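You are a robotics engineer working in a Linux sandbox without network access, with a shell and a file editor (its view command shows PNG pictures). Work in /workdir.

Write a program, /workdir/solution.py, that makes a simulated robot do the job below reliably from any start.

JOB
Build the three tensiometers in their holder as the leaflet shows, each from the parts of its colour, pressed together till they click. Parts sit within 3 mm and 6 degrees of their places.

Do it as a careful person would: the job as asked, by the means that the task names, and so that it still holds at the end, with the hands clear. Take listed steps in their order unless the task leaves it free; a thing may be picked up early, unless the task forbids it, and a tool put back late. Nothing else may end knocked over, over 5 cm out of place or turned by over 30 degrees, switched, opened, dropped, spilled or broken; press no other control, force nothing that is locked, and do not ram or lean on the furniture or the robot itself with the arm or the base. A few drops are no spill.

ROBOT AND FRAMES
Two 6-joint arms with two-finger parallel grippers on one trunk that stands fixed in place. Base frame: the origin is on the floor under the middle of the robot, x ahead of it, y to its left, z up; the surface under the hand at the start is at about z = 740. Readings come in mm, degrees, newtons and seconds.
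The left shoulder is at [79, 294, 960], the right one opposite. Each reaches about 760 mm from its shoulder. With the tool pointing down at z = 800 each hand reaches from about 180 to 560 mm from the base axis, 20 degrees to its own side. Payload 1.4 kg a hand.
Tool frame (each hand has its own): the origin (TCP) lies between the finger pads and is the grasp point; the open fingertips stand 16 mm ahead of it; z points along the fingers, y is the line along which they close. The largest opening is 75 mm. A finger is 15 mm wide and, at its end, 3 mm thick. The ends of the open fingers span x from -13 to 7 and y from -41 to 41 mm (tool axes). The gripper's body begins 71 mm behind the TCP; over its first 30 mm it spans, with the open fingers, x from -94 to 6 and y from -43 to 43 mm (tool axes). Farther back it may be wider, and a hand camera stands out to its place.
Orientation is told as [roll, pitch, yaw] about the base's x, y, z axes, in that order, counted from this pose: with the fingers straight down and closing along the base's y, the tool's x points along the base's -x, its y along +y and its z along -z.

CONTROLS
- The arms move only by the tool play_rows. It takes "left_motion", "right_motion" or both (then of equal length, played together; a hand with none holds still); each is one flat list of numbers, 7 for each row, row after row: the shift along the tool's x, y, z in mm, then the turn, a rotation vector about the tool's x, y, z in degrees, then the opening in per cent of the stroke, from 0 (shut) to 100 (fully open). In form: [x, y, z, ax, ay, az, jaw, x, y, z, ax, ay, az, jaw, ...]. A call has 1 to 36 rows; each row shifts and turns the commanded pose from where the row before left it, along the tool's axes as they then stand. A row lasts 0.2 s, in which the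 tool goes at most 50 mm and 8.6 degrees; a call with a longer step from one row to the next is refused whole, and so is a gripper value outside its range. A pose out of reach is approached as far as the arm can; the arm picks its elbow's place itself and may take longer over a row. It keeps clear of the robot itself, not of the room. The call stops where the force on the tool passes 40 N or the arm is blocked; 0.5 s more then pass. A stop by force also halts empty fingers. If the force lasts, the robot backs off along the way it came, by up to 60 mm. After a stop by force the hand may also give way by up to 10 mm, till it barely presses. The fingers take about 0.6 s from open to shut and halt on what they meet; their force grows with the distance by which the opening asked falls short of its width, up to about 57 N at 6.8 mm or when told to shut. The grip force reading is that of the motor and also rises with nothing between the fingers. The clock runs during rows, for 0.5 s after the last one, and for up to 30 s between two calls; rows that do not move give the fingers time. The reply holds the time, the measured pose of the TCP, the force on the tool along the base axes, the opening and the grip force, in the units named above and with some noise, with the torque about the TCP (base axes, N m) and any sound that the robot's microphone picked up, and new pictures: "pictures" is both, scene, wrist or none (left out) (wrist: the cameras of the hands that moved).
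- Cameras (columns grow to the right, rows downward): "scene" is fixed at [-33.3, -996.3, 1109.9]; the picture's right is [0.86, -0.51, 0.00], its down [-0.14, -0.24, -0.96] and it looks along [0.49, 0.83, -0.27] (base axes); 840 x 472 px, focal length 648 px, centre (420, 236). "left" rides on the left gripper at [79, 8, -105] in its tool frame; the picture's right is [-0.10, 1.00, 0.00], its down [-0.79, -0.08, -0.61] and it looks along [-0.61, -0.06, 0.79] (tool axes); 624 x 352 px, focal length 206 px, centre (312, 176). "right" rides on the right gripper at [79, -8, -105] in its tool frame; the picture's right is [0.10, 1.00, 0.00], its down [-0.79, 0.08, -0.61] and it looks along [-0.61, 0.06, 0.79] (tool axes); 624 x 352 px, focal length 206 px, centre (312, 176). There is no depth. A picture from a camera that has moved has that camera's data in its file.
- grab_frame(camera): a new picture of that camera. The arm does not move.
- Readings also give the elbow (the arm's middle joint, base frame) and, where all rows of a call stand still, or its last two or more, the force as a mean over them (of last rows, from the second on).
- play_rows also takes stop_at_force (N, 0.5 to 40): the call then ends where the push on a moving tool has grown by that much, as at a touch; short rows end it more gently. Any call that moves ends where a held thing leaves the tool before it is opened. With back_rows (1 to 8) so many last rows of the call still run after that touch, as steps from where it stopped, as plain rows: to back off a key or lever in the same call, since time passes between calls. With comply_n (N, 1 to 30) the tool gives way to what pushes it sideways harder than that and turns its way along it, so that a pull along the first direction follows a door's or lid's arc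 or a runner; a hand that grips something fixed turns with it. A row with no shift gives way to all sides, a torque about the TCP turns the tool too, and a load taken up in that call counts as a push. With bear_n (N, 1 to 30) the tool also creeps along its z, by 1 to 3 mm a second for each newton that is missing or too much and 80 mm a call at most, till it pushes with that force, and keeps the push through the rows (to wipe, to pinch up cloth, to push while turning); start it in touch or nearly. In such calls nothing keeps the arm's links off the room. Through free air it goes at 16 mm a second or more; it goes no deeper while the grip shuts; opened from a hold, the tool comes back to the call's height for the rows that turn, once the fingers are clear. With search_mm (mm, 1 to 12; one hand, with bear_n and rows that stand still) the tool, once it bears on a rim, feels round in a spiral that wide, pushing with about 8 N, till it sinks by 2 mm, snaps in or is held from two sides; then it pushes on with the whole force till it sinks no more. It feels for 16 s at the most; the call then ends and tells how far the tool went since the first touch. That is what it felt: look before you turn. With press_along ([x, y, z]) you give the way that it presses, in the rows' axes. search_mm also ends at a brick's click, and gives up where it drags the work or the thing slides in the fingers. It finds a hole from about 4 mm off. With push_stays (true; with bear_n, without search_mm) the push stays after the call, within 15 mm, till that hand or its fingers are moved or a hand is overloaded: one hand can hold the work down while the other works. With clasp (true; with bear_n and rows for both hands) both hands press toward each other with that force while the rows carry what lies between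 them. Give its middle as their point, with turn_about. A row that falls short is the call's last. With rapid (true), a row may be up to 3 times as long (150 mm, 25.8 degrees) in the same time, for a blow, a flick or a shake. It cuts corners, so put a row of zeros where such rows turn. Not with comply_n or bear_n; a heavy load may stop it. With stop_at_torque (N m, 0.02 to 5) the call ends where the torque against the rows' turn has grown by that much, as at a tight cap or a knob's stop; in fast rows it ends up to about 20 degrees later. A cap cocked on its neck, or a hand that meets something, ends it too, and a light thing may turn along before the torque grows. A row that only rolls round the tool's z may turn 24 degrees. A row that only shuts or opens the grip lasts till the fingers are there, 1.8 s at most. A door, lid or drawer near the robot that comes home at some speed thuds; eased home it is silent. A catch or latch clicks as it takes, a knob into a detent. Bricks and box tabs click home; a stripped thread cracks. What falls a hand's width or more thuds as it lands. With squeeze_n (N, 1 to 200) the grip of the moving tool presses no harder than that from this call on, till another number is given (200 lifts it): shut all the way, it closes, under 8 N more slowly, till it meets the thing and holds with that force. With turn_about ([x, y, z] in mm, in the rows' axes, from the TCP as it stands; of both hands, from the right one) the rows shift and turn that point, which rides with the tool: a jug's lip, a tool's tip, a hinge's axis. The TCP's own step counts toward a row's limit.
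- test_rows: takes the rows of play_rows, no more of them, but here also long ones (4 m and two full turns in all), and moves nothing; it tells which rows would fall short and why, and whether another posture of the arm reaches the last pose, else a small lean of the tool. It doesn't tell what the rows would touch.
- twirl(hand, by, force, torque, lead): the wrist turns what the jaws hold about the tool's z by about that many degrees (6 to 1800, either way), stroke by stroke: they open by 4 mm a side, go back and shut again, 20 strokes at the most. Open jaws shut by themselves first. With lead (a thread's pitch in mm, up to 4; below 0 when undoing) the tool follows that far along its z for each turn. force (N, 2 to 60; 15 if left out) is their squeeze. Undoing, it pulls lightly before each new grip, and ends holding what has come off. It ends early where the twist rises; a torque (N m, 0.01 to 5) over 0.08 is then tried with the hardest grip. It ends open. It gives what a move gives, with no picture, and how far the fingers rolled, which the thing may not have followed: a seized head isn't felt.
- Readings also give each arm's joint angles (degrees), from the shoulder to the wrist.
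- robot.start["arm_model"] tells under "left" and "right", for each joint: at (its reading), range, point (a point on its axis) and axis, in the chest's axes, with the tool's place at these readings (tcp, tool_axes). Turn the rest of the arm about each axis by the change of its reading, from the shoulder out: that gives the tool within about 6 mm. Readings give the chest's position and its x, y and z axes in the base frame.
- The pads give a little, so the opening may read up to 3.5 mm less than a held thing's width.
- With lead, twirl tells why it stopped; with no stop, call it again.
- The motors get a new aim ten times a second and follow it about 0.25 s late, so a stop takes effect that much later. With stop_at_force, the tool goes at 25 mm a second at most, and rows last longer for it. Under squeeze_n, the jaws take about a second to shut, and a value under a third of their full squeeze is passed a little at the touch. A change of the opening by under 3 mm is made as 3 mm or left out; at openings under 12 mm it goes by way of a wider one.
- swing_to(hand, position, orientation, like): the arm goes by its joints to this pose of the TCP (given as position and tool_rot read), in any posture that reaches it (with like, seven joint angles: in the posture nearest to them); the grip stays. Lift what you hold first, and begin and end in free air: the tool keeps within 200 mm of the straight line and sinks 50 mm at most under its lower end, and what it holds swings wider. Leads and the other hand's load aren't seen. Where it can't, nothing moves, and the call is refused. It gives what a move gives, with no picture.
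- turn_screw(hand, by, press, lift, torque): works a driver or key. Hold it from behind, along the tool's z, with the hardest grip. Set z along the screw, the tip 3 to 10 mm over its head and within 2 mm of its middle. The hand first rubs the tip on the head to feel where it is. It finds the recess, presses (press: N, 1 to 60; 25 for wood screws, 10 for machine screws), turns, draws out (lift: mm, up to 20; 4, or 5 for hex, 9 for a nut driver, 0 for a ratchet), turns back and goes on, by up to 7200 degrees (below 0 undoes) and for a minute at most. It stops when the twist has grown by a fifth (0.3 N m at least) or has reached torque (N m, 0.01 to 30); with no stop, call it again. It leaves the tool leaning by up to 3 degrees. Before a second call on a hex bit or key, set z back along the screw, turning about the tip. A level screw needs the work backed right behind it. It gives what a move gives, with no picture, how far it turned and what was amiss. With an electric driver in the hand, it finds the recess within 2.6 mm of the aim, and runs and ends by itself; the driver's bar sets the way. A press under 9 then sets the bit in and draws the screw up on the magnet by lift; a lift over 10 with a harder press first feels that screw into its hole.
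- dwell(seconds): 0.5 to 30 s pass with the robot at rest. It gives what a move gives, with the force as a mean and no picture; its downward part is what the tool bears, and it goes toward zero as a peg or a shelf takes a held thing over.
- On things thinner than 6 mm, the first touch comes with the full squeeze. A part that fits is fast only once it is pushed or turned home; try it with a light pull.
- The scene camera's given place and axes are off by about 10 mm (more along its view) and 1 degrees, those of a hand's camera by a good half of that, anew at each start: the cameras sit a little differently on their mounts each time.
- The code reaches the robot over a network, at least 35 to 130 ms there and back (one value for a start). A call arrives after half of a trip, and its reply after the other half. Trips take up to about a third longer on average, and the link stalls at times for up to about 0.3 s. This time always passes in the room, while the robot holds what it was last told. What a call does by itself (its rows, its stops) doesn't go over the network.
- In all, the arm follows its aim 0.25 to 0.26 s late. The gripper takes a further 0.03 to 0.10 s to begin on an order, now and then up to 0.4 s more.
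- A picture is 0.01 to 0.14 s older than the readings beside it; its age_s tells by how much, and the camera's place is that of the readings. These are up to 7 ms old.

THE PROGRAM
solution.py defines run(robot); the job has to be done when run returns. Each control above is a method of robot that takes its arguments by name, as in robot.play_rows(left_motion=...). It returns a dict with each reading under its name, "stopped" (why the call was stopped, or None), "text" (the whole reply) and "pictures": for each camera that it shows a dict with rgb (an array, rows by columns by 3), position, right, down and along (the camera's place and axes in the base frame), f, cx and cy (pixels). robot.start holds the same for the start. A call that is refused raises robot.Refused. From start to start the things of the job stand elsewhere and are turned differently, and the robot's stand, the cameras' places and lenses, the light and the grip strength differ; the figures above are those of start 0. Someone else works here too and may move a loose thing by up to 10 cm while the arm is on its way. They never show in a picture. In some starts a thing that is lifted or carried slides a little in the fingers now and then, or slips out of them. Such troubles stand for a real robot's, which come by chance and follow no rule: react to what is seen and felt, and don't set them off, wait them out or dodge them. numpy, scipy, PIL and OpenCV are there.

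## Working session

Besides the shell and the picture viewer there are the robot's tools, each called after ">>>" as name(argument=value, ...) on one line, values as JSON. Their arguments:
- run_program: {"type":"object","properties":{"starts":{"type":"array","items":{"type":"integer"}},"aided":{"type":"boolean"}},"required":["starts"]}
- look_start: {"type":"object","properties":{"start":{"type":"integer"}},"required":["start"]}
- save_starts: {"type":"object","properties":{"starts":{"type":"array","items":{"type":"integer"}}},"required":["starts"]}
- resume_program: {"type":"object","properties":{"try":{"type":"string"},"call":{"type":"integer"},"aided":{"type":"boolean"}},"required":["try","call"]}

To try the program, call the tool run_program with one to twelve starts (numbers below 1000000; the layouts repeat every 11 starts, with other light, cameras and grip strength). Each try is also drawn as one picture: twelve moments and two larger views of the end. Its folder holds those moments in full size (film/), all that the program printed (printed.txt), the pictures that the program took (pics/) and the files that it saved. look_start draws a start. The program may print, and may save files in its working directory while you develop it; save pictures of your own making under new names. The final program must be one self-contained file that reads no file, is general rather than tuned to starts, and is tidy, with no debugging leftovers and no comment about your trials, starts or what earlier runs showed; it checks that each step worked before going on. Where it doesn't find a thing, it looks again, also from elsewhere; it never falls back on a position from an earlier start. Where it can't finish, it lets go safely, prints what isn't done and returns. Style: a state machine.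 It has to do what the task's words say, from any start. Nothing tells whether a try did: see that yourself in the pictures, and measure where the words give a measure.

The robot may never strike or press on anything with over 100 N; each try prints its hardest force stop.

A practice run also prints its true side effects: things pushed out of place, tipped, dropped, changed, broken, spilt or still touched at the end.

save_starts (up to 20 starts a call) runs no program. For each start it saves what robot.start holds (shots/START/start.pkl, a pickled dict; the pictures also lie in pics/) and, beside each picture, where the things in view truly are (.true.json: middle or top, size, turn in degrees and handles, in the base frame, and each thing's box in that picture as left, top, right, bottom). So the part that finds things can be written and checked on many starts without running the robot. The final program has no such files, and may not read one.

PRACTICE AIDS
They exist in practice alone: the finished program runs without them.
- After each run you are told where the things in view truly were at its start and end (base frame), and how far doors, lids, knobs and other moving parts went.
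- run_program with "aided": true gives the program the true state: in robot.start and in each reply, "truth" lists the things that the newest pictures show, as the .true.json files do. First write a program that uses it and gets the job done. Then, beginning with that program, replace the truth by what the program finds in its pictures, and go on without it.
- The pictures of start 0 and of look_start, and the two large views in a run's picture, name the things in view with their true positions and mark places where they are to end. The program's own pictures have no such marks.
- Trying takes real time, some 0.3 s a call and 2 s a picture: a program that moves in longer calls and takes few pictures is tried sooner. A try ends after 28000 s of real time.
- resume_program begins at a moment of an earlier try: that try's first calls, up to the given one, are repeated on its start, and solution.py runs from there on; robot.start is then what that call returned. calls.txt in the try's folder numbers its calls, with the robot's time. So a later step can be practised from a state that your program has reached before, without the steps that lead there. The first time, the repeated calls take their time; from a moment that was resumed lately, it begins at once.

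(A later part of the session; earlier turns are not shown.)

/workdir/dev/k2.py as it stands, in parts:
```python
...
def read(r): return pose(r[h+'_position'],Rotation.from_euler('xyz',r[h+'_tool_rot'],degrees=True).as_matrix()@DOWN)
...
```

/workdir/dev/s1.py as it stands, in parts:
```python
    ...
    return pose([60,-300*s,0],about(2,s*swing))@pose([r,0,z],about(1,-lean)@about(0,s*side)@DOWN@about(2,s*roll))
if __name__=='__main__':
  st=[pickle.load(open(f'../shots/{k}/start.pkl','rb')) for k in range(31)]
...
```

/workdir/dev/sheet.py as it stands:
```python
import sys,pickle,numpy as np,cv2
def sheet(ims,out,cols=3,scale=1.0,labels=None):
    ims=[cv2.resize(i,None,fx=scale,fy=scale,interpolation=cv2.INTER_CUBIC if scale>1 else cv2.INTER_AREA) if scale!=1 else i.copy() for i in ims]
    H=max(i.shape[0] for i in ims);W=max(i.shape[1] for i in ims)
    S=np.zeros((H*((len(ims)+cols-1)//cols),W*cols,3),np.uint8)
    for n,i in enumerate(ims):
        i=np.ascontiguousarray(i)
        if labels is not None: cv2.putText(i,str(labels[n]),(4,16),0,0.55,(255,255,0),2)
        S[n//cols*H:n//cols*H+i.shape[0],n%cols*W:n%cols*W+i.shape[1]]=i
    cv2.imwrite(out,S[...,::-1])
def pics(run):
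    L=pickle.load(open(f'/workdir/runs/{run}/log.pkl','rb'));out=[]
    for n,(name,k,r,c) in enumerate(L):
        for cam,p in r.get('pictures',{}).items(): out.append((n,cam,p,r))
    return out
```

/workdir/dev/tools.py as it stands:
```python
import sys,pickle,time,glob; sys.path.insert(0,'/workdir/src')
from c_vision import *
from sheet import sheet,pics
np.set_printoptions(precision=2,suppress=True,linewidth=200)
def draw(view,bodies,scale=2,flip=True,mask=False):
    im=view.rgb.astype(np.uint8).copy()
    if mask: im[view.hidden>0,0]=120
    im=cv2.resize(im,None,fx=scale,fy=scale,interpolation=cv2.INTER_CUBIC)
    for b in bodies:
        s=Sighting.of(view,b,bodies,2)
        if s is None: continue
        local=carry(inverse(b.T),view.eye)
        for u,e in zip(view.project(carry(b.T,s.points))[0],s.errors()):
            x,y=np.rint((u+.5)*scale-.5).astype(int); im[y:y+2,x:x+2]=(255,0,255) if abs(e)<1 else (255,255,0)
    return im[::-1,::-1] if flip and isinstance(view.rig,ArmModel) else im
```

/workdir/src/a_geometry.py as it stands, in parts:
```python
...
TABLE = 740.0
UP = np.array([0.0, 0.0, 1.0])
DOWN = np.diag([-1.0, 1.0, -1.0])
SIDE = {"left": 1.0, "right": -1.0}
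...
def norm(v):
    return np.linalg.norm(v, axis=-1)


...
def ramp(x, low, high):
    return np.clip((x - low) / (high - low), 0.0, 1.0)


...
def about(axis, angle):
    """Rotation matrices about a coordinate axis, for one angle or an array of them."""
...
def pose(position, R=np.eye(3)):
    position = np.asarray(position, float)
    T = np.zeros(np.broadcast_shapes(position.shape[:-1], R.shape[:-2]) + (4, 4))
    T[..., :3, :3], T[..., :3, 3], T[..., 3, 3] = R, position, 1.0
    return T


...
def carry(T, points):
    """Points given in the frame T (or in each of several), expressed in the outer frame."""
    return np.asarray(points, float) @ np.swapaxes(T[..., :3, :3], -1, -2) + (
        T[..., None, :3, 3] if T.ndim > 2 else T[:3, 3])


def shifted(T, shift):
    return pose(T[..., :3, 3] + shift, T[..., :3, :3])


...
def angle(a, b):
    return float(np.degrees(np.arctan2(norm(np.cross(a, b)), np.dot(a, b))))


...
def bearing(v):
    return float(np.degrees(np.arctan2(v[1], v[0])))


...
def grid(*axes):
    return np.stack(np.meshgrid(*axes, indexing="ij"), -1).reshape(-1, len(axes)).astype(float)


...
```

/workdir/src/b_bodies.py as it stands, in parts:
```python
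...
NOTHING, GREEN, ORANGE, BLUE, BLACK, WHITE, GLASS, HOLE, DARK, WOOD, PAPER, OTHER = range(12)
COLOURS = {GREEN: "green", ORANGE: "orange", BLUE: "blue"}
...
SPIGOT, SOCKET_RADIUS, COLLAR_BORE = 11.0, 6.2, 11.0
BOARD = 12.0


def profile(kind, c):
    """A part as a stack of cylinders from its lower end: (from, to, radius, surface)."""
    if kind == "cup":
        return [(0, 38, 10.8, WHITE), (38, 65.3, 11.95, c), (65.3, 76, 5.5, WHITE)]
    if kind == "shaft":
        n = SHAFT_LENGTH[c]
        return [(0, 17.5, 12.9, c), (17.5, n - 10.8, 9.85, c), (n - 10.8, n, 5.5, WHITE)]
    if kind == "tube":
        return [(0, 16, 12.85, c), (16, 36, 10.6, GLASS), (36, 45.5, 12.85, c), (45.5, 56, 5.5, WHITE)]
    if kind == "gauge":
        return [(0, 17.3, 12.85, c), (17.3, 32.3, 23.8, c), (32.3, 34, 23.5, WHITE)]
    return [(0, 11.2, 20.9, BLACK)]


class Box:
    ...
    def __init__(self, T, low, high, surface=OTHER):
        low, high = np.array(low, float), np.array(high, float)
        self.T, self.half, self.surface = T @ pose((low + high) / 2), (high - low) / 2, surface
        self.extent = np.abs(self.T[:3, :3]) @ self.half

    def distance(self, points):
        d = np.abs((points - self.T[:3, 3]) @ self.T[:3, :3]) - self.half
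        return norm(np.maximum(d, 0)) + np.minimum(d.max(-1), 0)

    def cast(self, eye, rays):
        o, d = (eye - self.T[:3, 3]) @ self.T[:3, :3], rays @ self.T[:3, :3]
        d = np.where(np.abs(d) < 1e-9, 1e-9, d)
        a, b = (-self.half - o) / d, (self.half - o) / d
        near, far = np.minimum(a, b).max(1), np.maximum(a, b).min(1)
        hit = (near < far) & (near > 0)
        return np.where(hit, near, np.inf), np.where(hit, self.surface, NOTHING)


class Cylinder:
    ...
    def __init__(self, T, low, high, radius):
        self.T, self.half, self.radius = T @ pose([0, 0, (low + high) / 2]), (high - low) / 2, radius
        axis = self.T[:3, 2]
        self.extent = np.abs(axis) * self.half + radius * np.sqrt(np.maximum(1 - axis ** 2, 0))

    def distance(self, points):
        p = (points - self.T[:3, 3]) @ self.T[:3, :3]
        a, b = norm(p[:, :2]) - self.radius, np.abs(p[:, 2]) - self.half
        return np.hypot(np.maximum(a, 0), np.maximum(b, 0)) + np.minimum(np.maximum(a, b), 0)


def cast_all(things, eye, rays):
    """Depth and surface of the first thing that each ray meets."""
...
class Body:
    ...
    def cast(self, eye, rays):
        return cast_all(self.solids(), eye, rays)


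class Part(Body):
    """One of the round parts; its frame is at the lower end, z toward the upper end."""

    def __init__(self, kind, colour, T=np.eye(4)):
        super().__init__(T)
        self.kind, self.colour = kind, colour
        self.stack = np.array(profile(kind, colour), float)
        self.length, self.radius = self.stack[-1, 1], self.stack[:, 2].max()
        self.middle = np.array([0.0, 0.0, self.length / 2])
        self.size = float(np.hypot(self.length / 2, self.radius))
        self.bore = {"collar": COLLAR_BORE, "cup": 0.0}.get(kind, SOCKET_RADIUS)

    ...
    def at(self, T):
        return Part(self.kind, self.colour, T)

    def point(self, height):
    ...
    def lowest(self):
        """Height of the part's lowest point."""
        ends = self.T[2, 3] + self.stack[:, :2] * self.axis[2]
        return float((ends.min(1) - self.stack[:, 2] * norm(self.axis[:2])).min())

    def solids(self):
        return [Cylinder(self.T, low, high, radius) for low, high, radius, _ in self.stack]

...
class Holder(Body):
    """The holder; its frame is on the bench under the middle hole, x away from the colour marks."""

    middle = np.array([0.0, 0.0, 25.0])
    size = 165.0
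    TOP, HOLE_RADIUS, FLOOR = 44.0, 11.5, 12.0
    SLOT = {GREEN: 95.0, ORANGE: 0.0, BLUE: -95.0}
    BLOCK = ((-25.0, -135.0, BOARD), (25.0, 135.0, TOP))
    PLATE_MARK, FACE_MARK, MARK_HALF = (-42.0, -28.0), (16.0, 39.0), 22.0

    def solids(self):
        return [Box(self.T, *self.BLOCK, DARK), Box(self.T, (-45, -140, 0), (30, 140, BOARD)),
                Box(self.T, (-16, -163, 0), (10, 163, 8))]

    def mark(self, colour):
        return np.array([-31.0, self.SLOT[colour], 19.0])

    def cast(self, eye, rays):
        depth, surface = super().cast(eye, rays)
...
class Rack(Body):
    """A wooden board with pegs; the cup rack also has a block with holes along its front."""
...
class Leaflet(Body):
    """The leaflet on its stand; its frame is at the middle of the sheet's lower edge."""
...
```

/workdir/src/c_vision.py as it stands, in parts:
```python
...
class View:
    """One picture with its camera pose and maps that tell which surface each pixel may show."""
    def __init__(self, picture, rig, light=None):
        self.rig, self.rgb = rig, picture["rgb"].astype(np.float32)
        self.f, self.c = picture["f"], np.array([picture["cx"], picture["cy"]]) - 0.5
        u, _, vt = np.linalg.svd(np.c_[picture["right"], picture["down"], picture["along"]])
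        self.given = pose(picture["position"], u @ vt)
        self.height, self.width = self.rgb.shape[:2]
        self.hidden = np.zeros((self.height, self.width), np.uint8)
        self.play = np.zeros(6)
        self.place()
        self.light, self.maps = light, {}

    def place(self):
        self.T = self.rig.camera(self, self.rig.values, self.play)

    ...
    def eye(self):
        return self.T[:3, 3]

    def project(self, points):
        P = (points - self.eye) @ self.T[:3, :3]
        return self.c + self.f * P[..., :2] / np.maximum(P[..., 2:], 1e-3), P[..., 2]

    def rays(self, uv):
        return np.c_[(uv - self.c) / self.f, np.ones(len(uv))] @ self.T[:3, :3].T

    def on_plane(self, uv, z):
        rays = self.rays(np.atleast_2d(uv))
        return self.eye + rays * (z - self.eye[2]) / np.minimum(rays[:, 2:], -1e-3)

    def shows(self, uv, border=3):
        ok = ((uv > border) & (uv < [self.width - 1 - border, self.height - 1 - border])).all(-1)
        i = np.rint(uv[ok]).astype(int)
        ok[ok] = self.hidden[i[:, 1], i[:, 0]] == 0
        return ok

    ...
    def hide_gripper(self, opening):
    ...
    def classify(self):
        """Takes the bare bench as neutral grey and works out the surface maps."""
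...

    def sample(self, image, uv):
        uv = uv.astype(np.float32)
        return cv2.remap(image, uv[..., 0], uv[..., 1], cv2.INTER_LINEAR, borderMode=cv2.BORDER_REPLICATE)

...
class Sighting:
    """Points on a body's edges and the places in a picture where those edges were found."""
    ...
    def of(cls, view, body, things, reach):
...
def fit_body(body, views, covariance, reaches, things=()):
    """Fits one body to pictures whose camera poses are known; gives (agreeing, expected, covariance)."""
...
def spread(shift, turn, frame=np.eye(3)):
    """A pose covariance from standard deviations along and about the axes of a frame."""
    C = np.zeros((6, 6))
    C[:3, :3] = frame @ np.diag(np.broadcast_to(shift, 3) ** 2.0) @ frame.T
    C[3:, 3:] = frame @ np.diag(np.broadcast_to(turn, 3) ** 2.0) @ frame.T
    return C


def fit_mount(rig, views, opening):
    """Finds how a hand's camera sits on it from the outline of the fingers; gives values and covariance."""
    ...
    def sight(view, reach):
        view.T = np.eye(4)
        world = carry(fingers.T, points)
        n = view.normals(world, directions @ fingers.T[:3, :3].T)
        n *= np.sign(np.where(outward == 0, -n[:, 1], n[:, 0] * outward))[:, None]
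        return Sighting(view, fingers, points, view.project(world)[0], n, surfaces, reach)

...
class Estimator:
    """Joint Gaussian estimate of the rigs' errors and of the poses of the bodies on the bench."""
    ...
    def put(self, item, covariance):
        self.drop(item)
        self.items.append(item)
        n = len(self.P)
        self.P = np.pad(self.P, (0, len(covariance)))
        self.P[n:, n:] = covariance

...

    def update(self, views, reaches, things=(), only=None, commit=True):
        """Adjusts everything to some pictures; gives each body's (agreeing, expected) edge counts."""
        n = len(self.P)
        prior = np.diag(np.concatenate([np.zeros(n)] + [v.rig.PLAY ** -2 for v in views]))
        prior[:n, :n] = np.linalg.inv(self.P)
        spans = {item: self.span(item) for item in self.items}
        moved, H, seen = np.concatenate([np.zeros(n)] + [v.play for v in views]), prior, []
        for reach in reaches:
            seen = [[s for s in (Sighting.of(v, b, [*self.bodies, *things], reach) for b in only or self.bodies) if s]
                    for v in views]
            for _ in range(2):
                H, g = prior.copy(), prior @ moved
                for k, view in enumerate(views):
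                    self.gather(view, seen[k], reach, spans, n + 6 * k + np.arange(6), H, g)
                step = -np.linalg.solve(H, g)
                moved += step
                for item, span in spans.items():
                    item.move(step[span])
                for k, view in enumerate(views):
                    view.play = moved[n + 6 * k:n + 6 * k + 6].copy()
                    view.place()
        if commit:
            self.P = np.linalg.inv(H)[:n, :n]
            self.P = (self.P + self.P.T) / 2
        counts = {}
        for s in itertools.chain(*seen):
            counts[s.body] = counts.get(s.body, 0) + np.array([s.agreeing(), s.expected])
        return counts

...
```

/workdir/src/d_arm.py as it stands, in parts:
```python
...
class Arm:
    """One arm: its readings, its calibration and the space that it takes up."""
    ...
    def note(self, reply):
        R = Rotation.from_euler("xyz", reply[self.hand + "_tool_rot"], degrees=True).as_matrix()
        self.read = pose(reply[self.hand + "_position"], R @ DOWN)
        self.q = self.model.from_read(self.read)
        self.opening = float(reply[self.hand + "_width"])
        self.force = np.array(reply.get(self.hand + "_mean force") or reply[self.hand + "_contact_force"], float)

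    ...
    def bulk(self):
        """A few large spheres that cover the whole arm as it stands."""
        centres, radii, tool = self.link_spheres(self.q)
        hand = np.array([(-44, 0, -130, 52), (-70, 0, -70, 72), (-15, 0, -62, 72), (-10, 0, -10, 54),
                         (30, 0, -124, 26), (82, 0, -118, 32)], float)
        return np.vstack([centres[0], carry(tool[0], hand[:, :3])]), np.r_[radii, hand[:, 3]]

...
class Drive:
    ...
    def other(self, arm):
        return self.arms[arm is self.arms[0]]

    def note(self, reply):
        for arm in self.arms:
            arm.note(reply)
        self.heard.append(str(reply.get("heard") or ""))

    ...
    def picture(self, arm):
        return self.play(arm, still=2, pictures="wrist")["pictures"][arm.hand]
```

```bash
cd /workdir
python - <<'E'
s=open('src/b_bodies.py').read()
s=s.replace('''    def cast(self, eye, rays):
        return cast_all(self.solids(), eye, rays)

''','''    def cast(self, eye, rays):
        return cast_all(self.solids(), eye, rays)

    def outline(self):
        """Points whose hull holds the body."""
        return np.vstack([carry(box.T, CORNERS * box.half) for box in self.solids()])

''')
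s=s.replace('''BOARD = 12.0
''','''BOARD = 12.0
CORNERS = grid([-1, 1], [-1, 1], [-1, 1])
RESTING_TILTS = {"cup": (0, 88), "shaft": (0, 93), "collar": (0, 90), "tube": (0, 90), "gauge": (0, 58, 90, 180)}
''')
s=s.replace('''    def __init__(self, kind, colour, T=np.eye(4)):
        super().__init__(T)
        self.kind, self.colour = kind, colour
        self.stack = np.array(profile(kind, colour), float)
        self.length, self.radius = self.stack[-1, 1], self.stack[:, 2].max()
''','''    def __init__(self, kind, colour, T=np.eye(4), sections=None):
        super().__init__(T)
        self.kind, self.colour = kind, colour
        self.sections = np.array(profile(kind, colour) if sections is None else sections, float)
        self.length, self.radius = self.sections[-1, 1], self.sections[:, 2].max()
''')
s=s.replace('''        return Part(self.kind, self.colour, T)
''','''        return Part(self.kind, self.colour, T, self.sections)

    def resting(self, place, tilt, yaw):
        """The same part with its middle over a place and its lowest point at that height."""
        part = self.at(pose([0, 0, 0], about(2, yaw) @ about(1, tilt)))
        return self.at(shifted(part.T, place - np.r_[part.centre[:2], part.lowest()]))

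    @property
    def tilt(self):
        return angle(self.axis, UP)

    def outline(self):
        return carry(self.T, self.middle + CORNERS * [self.radius, self.radius, self.length / 2])
''')
s=s.replace("self.stack","self.sections")
s=s.replace("A part as a stack of cylinders","A part as a row of cylinders")
open('src/b_bodies.py','w').write(s)

s=open('src/c_vision.py').read()
s=s.replace('''        self.light, self.maps = light, {}
''','''        self.light, self.maps = light, {}
        self.depth = self.surface = None
''')
s=s.replace('''    def sample(self, image, uv):''','''    def hide_spheres(self, centres, radii):
        uv, depth = self.project(centres)
        for centre, d, radius in zip(uv, depth, radii):
            off = norm(centre - self.c) / self.f
            if d > 0.6 * radius and off < 4:
                size = self.f * radius / d * np.hypot(1, off)
                cv2.circle(self.hidden, tuple(int(c) for c in centre), int(size), 1, -1)

    def render(self, body, pad=0, clip=True):
        """The window (left, top, right, bottom) that a body covers, with its depth and surface there."""
        uv, depth = self.project(body.outline())
        size = np.array([self.width, self.height])
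        low, high = np.floor(uv.min(0)).astype(int) - pad, np.ceil(uv.max(0)).astype(int) + pad + 1
        if depth.max() < 20 or (high <= 0).any() or (low >= size).any() or (not clip and depth.min() < 40):
            return None
        if clip:
            low, high = np.maximum(low, 0), np.minimum(high, size)
        pixels = grid(np.arange(low[1], high[1]), np.arange(low[0], high[0]))[:, ::-1]
        depth, surface = body.cast(self.eye, self.rays(pixels))
        return (*low, *high), depth.reshape((high - low)[::-1]), surface.reshape((high - low)[::-1])

    def paint(self, bodies, afresh=False):
        """Keeps a record of which pixels the known bodies account for."""
        if afresh:
            self.depth = np.full(self.hidden.shape, 1e5, np.float32)
            self.surface = np.zeros(self.hidden.shape, np.uint8)
        for (x0, y0, x1, y1), depth, surface in filter(None, map(self.render, bodies)):
            nearer = depth < self.depth[y0:y1, x0:x1]
            self.depth[y0:y1, x0:x1][nearer] = depth[nearer]
            self.surface[y0:y1, x0:x1][nearer] = surface[nearer]

    def telling(self, colour):
        """The pixels that can tell of a new thing of this colour."""
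        alike = (DARK, HOLE, BLACK, PAPER) if colour == BLACK else (colour, PAPER)
        taken = cv2.dilate(np.isin(self.surface, alike).astype(np.uint8), np.ones((5, 5), np.uint8))
        return ((taken | self.hidden) == 0).astype(np.float32)

    def read_at(self, image, points, behind=6.0):
        """A map's values at some points of the room, and which of these points are in sight."""
        uv, depth = self.project(points)
        seen = self.shows(uv) & (depth > 20)
        x, y = np.rint(np.where(seen[:, None], uv, 0)).astype(int).T
        seen &= self.depth[y, x] > depth - behind
        return image[y, x] * seen, seen

    def sample(self, image, uv):''')
s=s.replace('''    def update(self, views, reaches, things=(), only=None, commit=True):''','''    def update(self, views, reaches, things=(), commit=True, matches=None):''')
s=s.replace('''            seen = [[s for s in (Sighting.of(v, b, [*self.bodies, *things], reach) for b in only or self.bodies) if s]
                    for v in views]''','''            seen = matches or [[s for s in (Sighting.of(v, b, [*self.bodies, *things], reach) for b in self.bodies) if s]
                               for v in views]''')
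open('src/c_vision.py','w').write(s)
E
cat > src/e_finding.py <<'E'
from d_arm import *  #DEV


# ---------------------------------------------------------------- finding things in the pictures

COARSE_TO_FINE = (8, 6, 4, 3, 2, 2)
LEVEL = spread([6.0, 6.0, 0.1], [0.05, 0.05, 4.0])


def mark_blobs(view, colour):
    mask = ((view.maps[colour] > 0.5) & (view.hidden == 0)).astype(np.uint8)
    _, _, stats, centres = cv2.connectedComponentsWithStats(cv2.morphologyEx(mask, cv2.MORPH_CLOSE, np.ones((5, 5))))
    largest = 1 + np.argsort(-stats[1:, cv2.CC_STAT_AREA])[:14]
    return view.on_plane(centres[largest[stats[largest, cv2.CC_STAT_AREA] > 25]], TABLE + Holder.MARK[2])


def sight_holder(view):
    """Finds the holder in one picture by its three colour marks, however far off the camera's pose is."""
    guesses = []
    for g, o, b in itertools.product(*(mark_blobs(view, c) for c in COLOURS)):
        misfit = abs(norm(g - b) - 190) / 2 + norm(g + b - 2 * o)
        if misfit < 45 and g[1] > b[1] and norm(o - view.eye) < 700:
            R = about(2, bearing(g - b) - 90)
            guesses.append((misfit, pose((g + o + b) / 3 - R @ Holder.MARK, R)))
    best = (0.5, None)
    for _, T in sorted(guesses, key=lambda guess: guess[0])[:3]:
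        for shift in (0, -9, 9):
            holder = Holder(T @ pose([shift, 0, 0]))
            agreeing, expected, _ = fit_body(holder, [view], spread(14.0, 3.5), (10, *COARSE_TO_FINE))
            if expected > 80 and agreeing / expected > best[0]:
                best = (agreeing / expected, Sighting.of(view, holder, (), 2))
        if best[0] > 0.7:
            break
    return best[1]


def vote(views, images, xs, ys, z):
    """The mean of the pictures' maps over a level grid."""
    points, total, count = grid(xs, ys, [z]), 0.0, 0.5
    for view, (image, weight) in zip(views, images):
        total = total + view.read_at(image * weight, points)[0]
        count = count + view.read_at(weight, points)[0]
    return (total / count).reshape(len(xs), len(ys)).astype(np.float32)


def peaks(votes, xs, ys, blur, least):
    smooth = cv2.GaussianBlur(votes, (0, 0), blur)
    i, j = np.nonzero((smooth == cv2.dilate(smooth, np.ones((7, 7)))) & (smooth > least))
    order = np.argsort(-smooth[i, j])
    return np.c_[xs[i], ys[j], np.full(len(i), TABLE)][order]


def find_racks(views, bench, known):
    """The wooden boards, by their colour on the plane of their tops."""
    xs, ys = np.arange(bench[0], bench[1], 4.0), np.arange(bench[2], bench[3], 4.0)
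    wood = vote(views, [(v.maps[WOOD], v.telling(WOOD)) for v in views], xs, ys, TABLE + BOARD) - 0.45
    box = np.zeros((81, 81), np.float32)
    box[23:58, 12:69] = 1 / (35 * 57)
    yaws = np.arange(-90, 90, 5.0)
    kernels = [cv2.warpAffine(box, cv2.getRotationMatrix2D((40, 40), yaw, 1), (81, 81)) for yaw in yaws]
    scores = np.array([cv2.filter2D(wood, -1, kernel, borderType=cv2.BORDER_CONSTANT) for kernel in kernels])
    racks = []
    while len(racks) < 2 and scores.max() > 0.12:
        k, i, j = np.unravel_index(scores.argmax(), scores.shape)
        scores[:, np.hypot(*np.meshgrid(xs - xs[i], ys - ys[j], indexing="ij")) < 140] = -1
        fits = []
        for turn, with_block in ((0, False), (0, True), (180, True)):
            rack = Rack(pose([xs[i], ys[j], TABLE], about(2, yaws[k] + turn)), with_block)
            near = sorted(views, key=lambda v: norm(v.eye - rack.centre))[:8]
            agreeing, expected, _ = fit_body(rack, near, 2 * LEVEL, (10, *COARSE_TO_FINE), known)
            fits.append((agreeing / (expected + 20), rack))
        racks.append(max(fits, key=lambda fit: fit[0])[1])
    return racks


def find_leaflet(views, bench, known):
    """The leaflet, by the bright lower margin of its sheet over the darker bench."""
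    xs, ys = np.arange(bench[0] + 150, bench[1], 3.0), np.arange(bench[2], bench[3], 3.0)
    bright = vote(views, [(np.clip(-v.maps[DARK], -0.3, 1), 1.0 - v.hidden) for v in views], xs, ys, TABLE + 4)
    edge = np.zeros((151, 151), np.float32)
    edge[70:75, 5:146], edge[75:79, 5:146] = -1 / 5, 1 / 4
    yaws = np.arange(-45, 46, 1.5)
    kernels = [cv2.warpAffine(edge, cv2.getRotationMatrix2D((75, 75), yaw, 1), (151, 151)) for yaw in yaws]
    scores = np.array([cv2.filter2D(bright, -1, kernel, borderType=cv2.BORDER_CONSTANT) for kernel in kernels])
    best = (0.3, None)
    for _ in range(4):
        k, i, j = np.unravel_index(scores.argmax(), scores.shape)
        scores[:, np.hypot(*np.meshgrid(xs - xs[i], (ys - ys[j]) / 3, indexing="ij")) < 15] = -1e3
        leaflet = Leaflet(pose([xs[i], ys[j], TABLE], about(2, yaws[k])))
        agreeing, expected, _ = fit_body(leaflet, views, spread([8, 25, 0.1], [0.05, 0.3, 3]), (14, 10, 6, 4, 3), known)
        if agreeing / (expected + 20) > best[0]:
            best = (agreeing / (expected + 20), leaflet)
        if best[0] > 0.5:
            break
    return best[1]


def template(surface, colour):
    """Weights for a part's paint map, its white map and a constant, and what a perfect match would score."""
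    paint, white, glass = (np.float32(surface == s) for s in (colour, WHITE, GLASS))
    rim = cv2.dilate(np.float32(surface != NOTHING), np.ones((5, 5))) * (surface == NOTHING)
    weights = np.dstack([2 * paint - white - 0.5 * glass - 0.6 * rim, 0.8 * white, 0.25 * glass - paint - 0.25 * white])
    return weights.astype(np.float32), paint + 0.55 * white + 0.25 * glass


def evidence(view, colour, depth, telling):
    weight = telling * (view.depth > depth - 12)
    return np.dstack([view.maps[colour] * weight, view.maps[WHITE] * weight, weight])


def support(part, views, tellings):
    """How well a part's outline explains the pictures: its score and the most that it could score."""
    score = most = 0.0
    for view, telling in zip(views, tellings):
        drawn = view.render(part, 2)
        if drawn:
            (x0, y0, x1, y1), depth, surface = drawn
            window = np.s_[y0:y1, x0:x1]
            weight = telling[window] * (view.depth[window] > np.where(np.isfinite(depth), depth, depth.min()) - 4)
            weights, perfect = template(surface, part.colour)
            maps = np.dstack([view.maps[part.colour][window], view.maps[WHITE][window], np.ones_like(weight)])
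            score += ((weights * maps).sum(2) * weight).sum()
            most += (perfect * weight).sum()
    return score, most


def guesses_near(seed, part, views, images):
    """The best resting poses of a part round a place, by sliding its outline over the pictures."""
    shifts = grid(np.arange(-24, 25, 2), np.arange(-24, 25, 2), [0, BOARD])
    found = []
    for tilt in RESTING_TILTS[part.kind]:
        for yaw in np.arange(0, 360, 20) if 0 < tilt < 180 else [0]:
            guess, total = part.resting(seed, tilt, yaw), 0.0
            for view, image in zip(views, images):
                drawn = view.render(guess, 2, clip=False)
                if drawn:
                    (x0, y0, x1, y1), _, surface = drawn
                    moved = np.clip(view.project(guess.centre + shifts)[0] - view.project(guess.centre)[0], -70, 70)
                    r = int(np.abs(moved).max()) + 1
                    size, centre = (x1 - x0 + 2 * r, y1 - y0 + 2 * r), ((x0 + x1 - 1) / 2, (y0 + y1 - 1) / 2)
                    scores = cv2.matchTemplate(cv2.getRectSubPix(image, size, centre), template(surface, part.colour)[0],
                                               cv2.TM_CCORR)
                    total = total + view.sample(scores, moved[None] + r)[0]
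            found.append((np.max(total), guess.at(shifted(guess.T, shifts[np.argmax(total)]))))
    return [guess for _, guess in sorted(found, key=lambda f: -f[0])[:2]], max(f[0] for f in found)


def settle(part):
    """Snaps a part onto a resting pose that it is close to; gives the uncertainty of its pose."""
    tilt = min(RESTING_TILTS[part.kind], key=lambda t: abs(t - part.tilt))
    floor = min((TABLE, TABLE + BOARD), key=lambda z: abs(z - part.resting(part.centre, tilt, 0).lowest()
                                                         + part.resting(part.centre, tilt, 0).centre[2] - part.centre[2]))
    rest = part.resting(np.r_[part.centre[:2], floor], tilt, bearing(part.axis))
    if abs(tilt - part.tilt) > 7 or norm(rest.centre - part.centre) > 3.5:
        return spread(2.0, 4.0)
    part.T = rest.T
    return spread([2.0, 2.0, 0.35], [0.25, 0.25, 0.01] if tilt in (0, 180) else [1.0, 1.0, 4.0])


def refine(part, views, known):
    """Fits a guess to the edges in the pictures; gives the share of them that agree."""
    fit_body(part, views, spread(5.0, 4.0 if part.tilt < 1 else 11.0), (6, 5, 4, 3, 2), known)
    agreeing, expected, _ = fit_body(part, views, settle(part), (3, 2), known)
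    return agreeing / (expected + 10)


def find_parts(views, bench, wanted, known):
    """Looks for the wanted parts where their colour is not yet accounted for; gives those found."""
    xs, ys = np.arange(bench[0], min(bench[1], 850), 5.0), np.arange(bench[2], bench[3], 5.0)
    wanted, found = list(wanted), []
    for colour in sorted({part.colour for part in wanted}):
        progress = True
        while progress and any(part.colour == colour for part in wanted):
            tellings = [view.telling(colour) for view in views]
            images = [(view.maps[colour], telling) for view, telling in zip(views, tellings)]
            votes = np.max([vote(views, images, xs, ys, TABLE + z) for z in (10, 24, 55)], 0)
            kinds = {part.kind: part for part in wanted if part.colour == colour}
            seeds = peaks(ramp(votes, 0.35, 0.8), xs, ys, 1.8, 0.08)[:len(kinds) + 6]
            matches = [m for seed in seeds for m in matches_near(seed, kinds.values(), views, tellings, known + found)]
            progress = False
            for _, part in sorted(matches, key=lambda match: -match[0]):
                sought = [p for p in wanted if (p.kind, p.colour) == (part.kind, colour)]
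                score, most = support(part, views, [view.telling(colour) for view in views])
                if sought and score > 0.5 * most + 30 and not any(overlap(part, other) for other in found):
                    wanted.remove(sought[0])
                    found.append(part)
                    progress = True
                    for view in views:
                        view.paint([part])
    return found


def matches_near(seed, kinds, views, tellings, known):
    """Scored poses of those kinds of part that fit the pictures near a place."""
    colour, around = next(iter(kinds)).colour, seed + grid([-15, 0, 15], [-15, 0, 15], [12, 45])
    worth = [view.read_at(telling, around, 12)[0].mean() / norm(view.eye - seed) ** 2
             for view, telling in zip(views, tellings)]
    order = [k for k in np.argsort(worth)[::-1][:7] if worth[k] > 0]
    views, tellings = [views[k] for k in order], [tellings[k] for k in order]
    images = [evidence(v, colour, v.project(seed + 20 * UP)[1], t) for v, t in zip(views[:4], tellings)]
    options = [guesses_near(seed, part, views, images) for part in kinds] if views else []
    matches = []
    for guesses, score in options:
        if score < max(20, 0.7 * max(option[1] for option in options)):
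            continue
        flipped = guesses[0].at(pose(2 * guesses[0].centre - guesses[0].T[:3, 3], guesses[0].T[:3, :3] @ DOWN))
        for part in guesses + [flipped] * (60 < flipped.tilt < 120):
            share = refine(part, views, known)
            score, most = support(part, views, tellings)
            if share > 0.35 and score > 0.5 * most:
                matches.append((score * (0.5 + share), part))
    return matches


def overlap(part, other):
    return min(solid.distance(part.centre[None])[0] for solid in other.solids()) < 0.4 * min(part.radius, part.length / 2)
E
python - <<'E'
s=open('/workdir/src/b_bodies.py').read()
s=s.replace('''    def mark(self, colour):
        return np.array([-31.0, self.SLOT[colour], 19.0])

''','''    def seat(self, colour):
        return self.T @ pose([0.0, self.SLOT[colour], self.FLOOR])

''')
s=s.replace("(16.0, 39.0), 22.0\n","(16.0, 39.0), 22.0\n    MARK = np.array([-29.0, 0.0, 21.0])\n")
open('/workdir/src/b_bodies.py','w').write(s)
E
cat > dev/t1.py <<'E'
from tools import *
from e_finding import *
def load(s):
    start,out=pickle.load(open(f'/workdir/runs/015_start{s}/survey.pkl','rb'))
    arms={h:Arm(h) for h in SIDE}
    for a in arms.values(): a.note(start)
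    V=[]
    for h,r in out:
        for a in arms.values(): a.note(r)
        a=arms[h]; v=View(r['pictures'][h],a.model,a.light); v.hide_gripper(75); v.classify(); a.light=v.light; v.hidden[:]=0; v.other=arms['left' if h=='right' else 'right'].bulk(); V.append(v)
    truth={}
    for h,r in out:
        for t in r['truth']: truth[(t['name'],*t['centre'])]=t
    return arms,V,list(truth.values())
if __name__=='__main__':
  for s in map(int,sys.argv[1:]):
    arms,V,truth=load(s); t=time.time(); est=Estimator(a.model for a in arms.values()); info=[]
    for a in arms.values():
        m=a.model; sh,val,C=fit_mount(m,[v for v in V if v.rig is m][:3],75); info.append(round(sh,2))
        m.values[22:]=val; P0=np.diag(m.SPREAD**2); P0[22:,22:]=C; est.put(m,P0)
    for v in V: v.place(); v.hide_gripper(75); v.hide_spheres(*v.other)
    S=[sight_holder(v) for v in V]; t1=time.time()-t
    print(s,info,' '.join('-' if x is None else '%d'%(100*x.agreeing()/x.expected) for x in S),end=' ')
    S=[x for x in S if x]
    c=np.median([x.body.T[:3,3] for x in S],0); yaw=np.median([bearing(x.body.T[:3,0]) for x in S])
    H=Holder(pose([c[0],c[1],TABLE],about(2,yaw))); est.put(H,spread([40,40,.05],[.02,.02,8]))
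    for x in S: x.body=H
    est.update([x.view for x in S],(40,20,10,5,3),commit=False,matches=[[x] for x in S])
    c=est.update(V,(6,4,3,2),commit=False)
    print(H.T[:3,3],'%.2f'%bearing(H.T[:3,0]),c[H],'t %.1f %.1f'%(t1,time.time()-t))
    pickle.dump((arms,V,truth,est,H),open(f'/tmp/S{s}.pkl','wb'))
E
cd dev; python t1.py 0 1 2 3 4 5 6 7 8 9 10; df -h /tmp | tail -1
```

```text
0 [0.93, 0.86] 76 - 79 88 83 - - - 82 - 87 - 89 - - 95 - - [ 518.12 -113.5   740.  ] -0.13 [1639 1929] t 1.3 1.7
1 [0.95, 0.89] 74 - 81 79 90 - - - 90 - 91 - 88 - - - 80 - [ 511.97 -115.52  740.  ] -0.28 [1584 1936] t 1.3 1.7
2 [0.92, 0.91] 83 - 82 85 87 - - - - 84 80 - - 90 - - 77 - [ 559.62 -222.44  740.  ] -1.42 [1736 2041] t 1.3 1.7
3 [0.96, 0.94] 70 - 82 78 87 - - - 84 - 85 - 92 - - - 72 - [ 515.5  -107.98  740.  ] 0.54 [1565 1912] t 1.2 1.6
4 [0.92, 0.82] 82 - 86 92 85 - - - - - 88 - 86 84 - - 84 - [ 503.5  -114.19  740.  ] -1.02 [1567 1818] t 1.2 1.6
5 [0.96, 0.96] 81 - 88 91 91 - - - 86 - 91 - 88 - - 92 84 - [ 514.   -108.23  740.  ] 0.14 [1704 1967] t 1.2 1.7
6 [0.61, 0.9] 79 - - 90 86 83 - - - 80 74 - - - - - 79 - [ 563.81 -207.62  740.  ] 0.62 [1610 1944] t 1.1 1.5
7 [0.92, 0.89] 81 - 85 77 84 - - - - - 82 88 89 87 - - - - [519.06 -63.98 740.  ] -0.51 [1588 1905] t 1.2 1.6
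8 [0.96, 0.9] 77 - 87 87 92 - - - 82 - 88 - 87 90 - - - - [ 507.03 -108.53  740.  ] 0.25 [1604 1859] t 1.2 1.6
9 [0.96, 0.94] 82 - 86 95 94 - - - - 83 89 - 97 - - 91 85 - [ 512.28 -161.5   740.  ] 0.05 [1729 1948] t 1.3 1.8
10 [0.94, 0.89] 79 - - 89 80 82 - - - - 88 - 91 87 - 89 83 - [ 597.14 -116.76  740.  ] -0.61 [1678 1932] t 1.3 1.8
/dev/vda        252G  5.1G   77G   7% /
```

```bash
cd /workdir; ls; ls src dev; wc -l src/*
```

```text
dev
pics
runs
shots
solution.py
src
start0
v
dev:
E1.pkl
__pycache__
bot.py
c1.py
cal1.py
cal2.py
cal3.py
cal4.py
e1.py
f1.py
g1.py
g2.py
k1.py
k2.py
kin.py
lay.py
m1.py
m2.py
m3.py
m4.py
mask_left.npy
mask_right.npy
s1.py
sh1.py
sheet.py
t1.py
tools.py
vis.py
xb.py

src:
__pycache__
a_geometry.py
b_bodies.py
c_vision.py
d_arm.py
e_finding.py
      0 src/__pycache__
    253 src/a_geometry.py
    304 src/b_bodies.py
    368 src/c_vision.py
    157 src/d_arm.py
    216 src/e_finding.py
   1298 total
```

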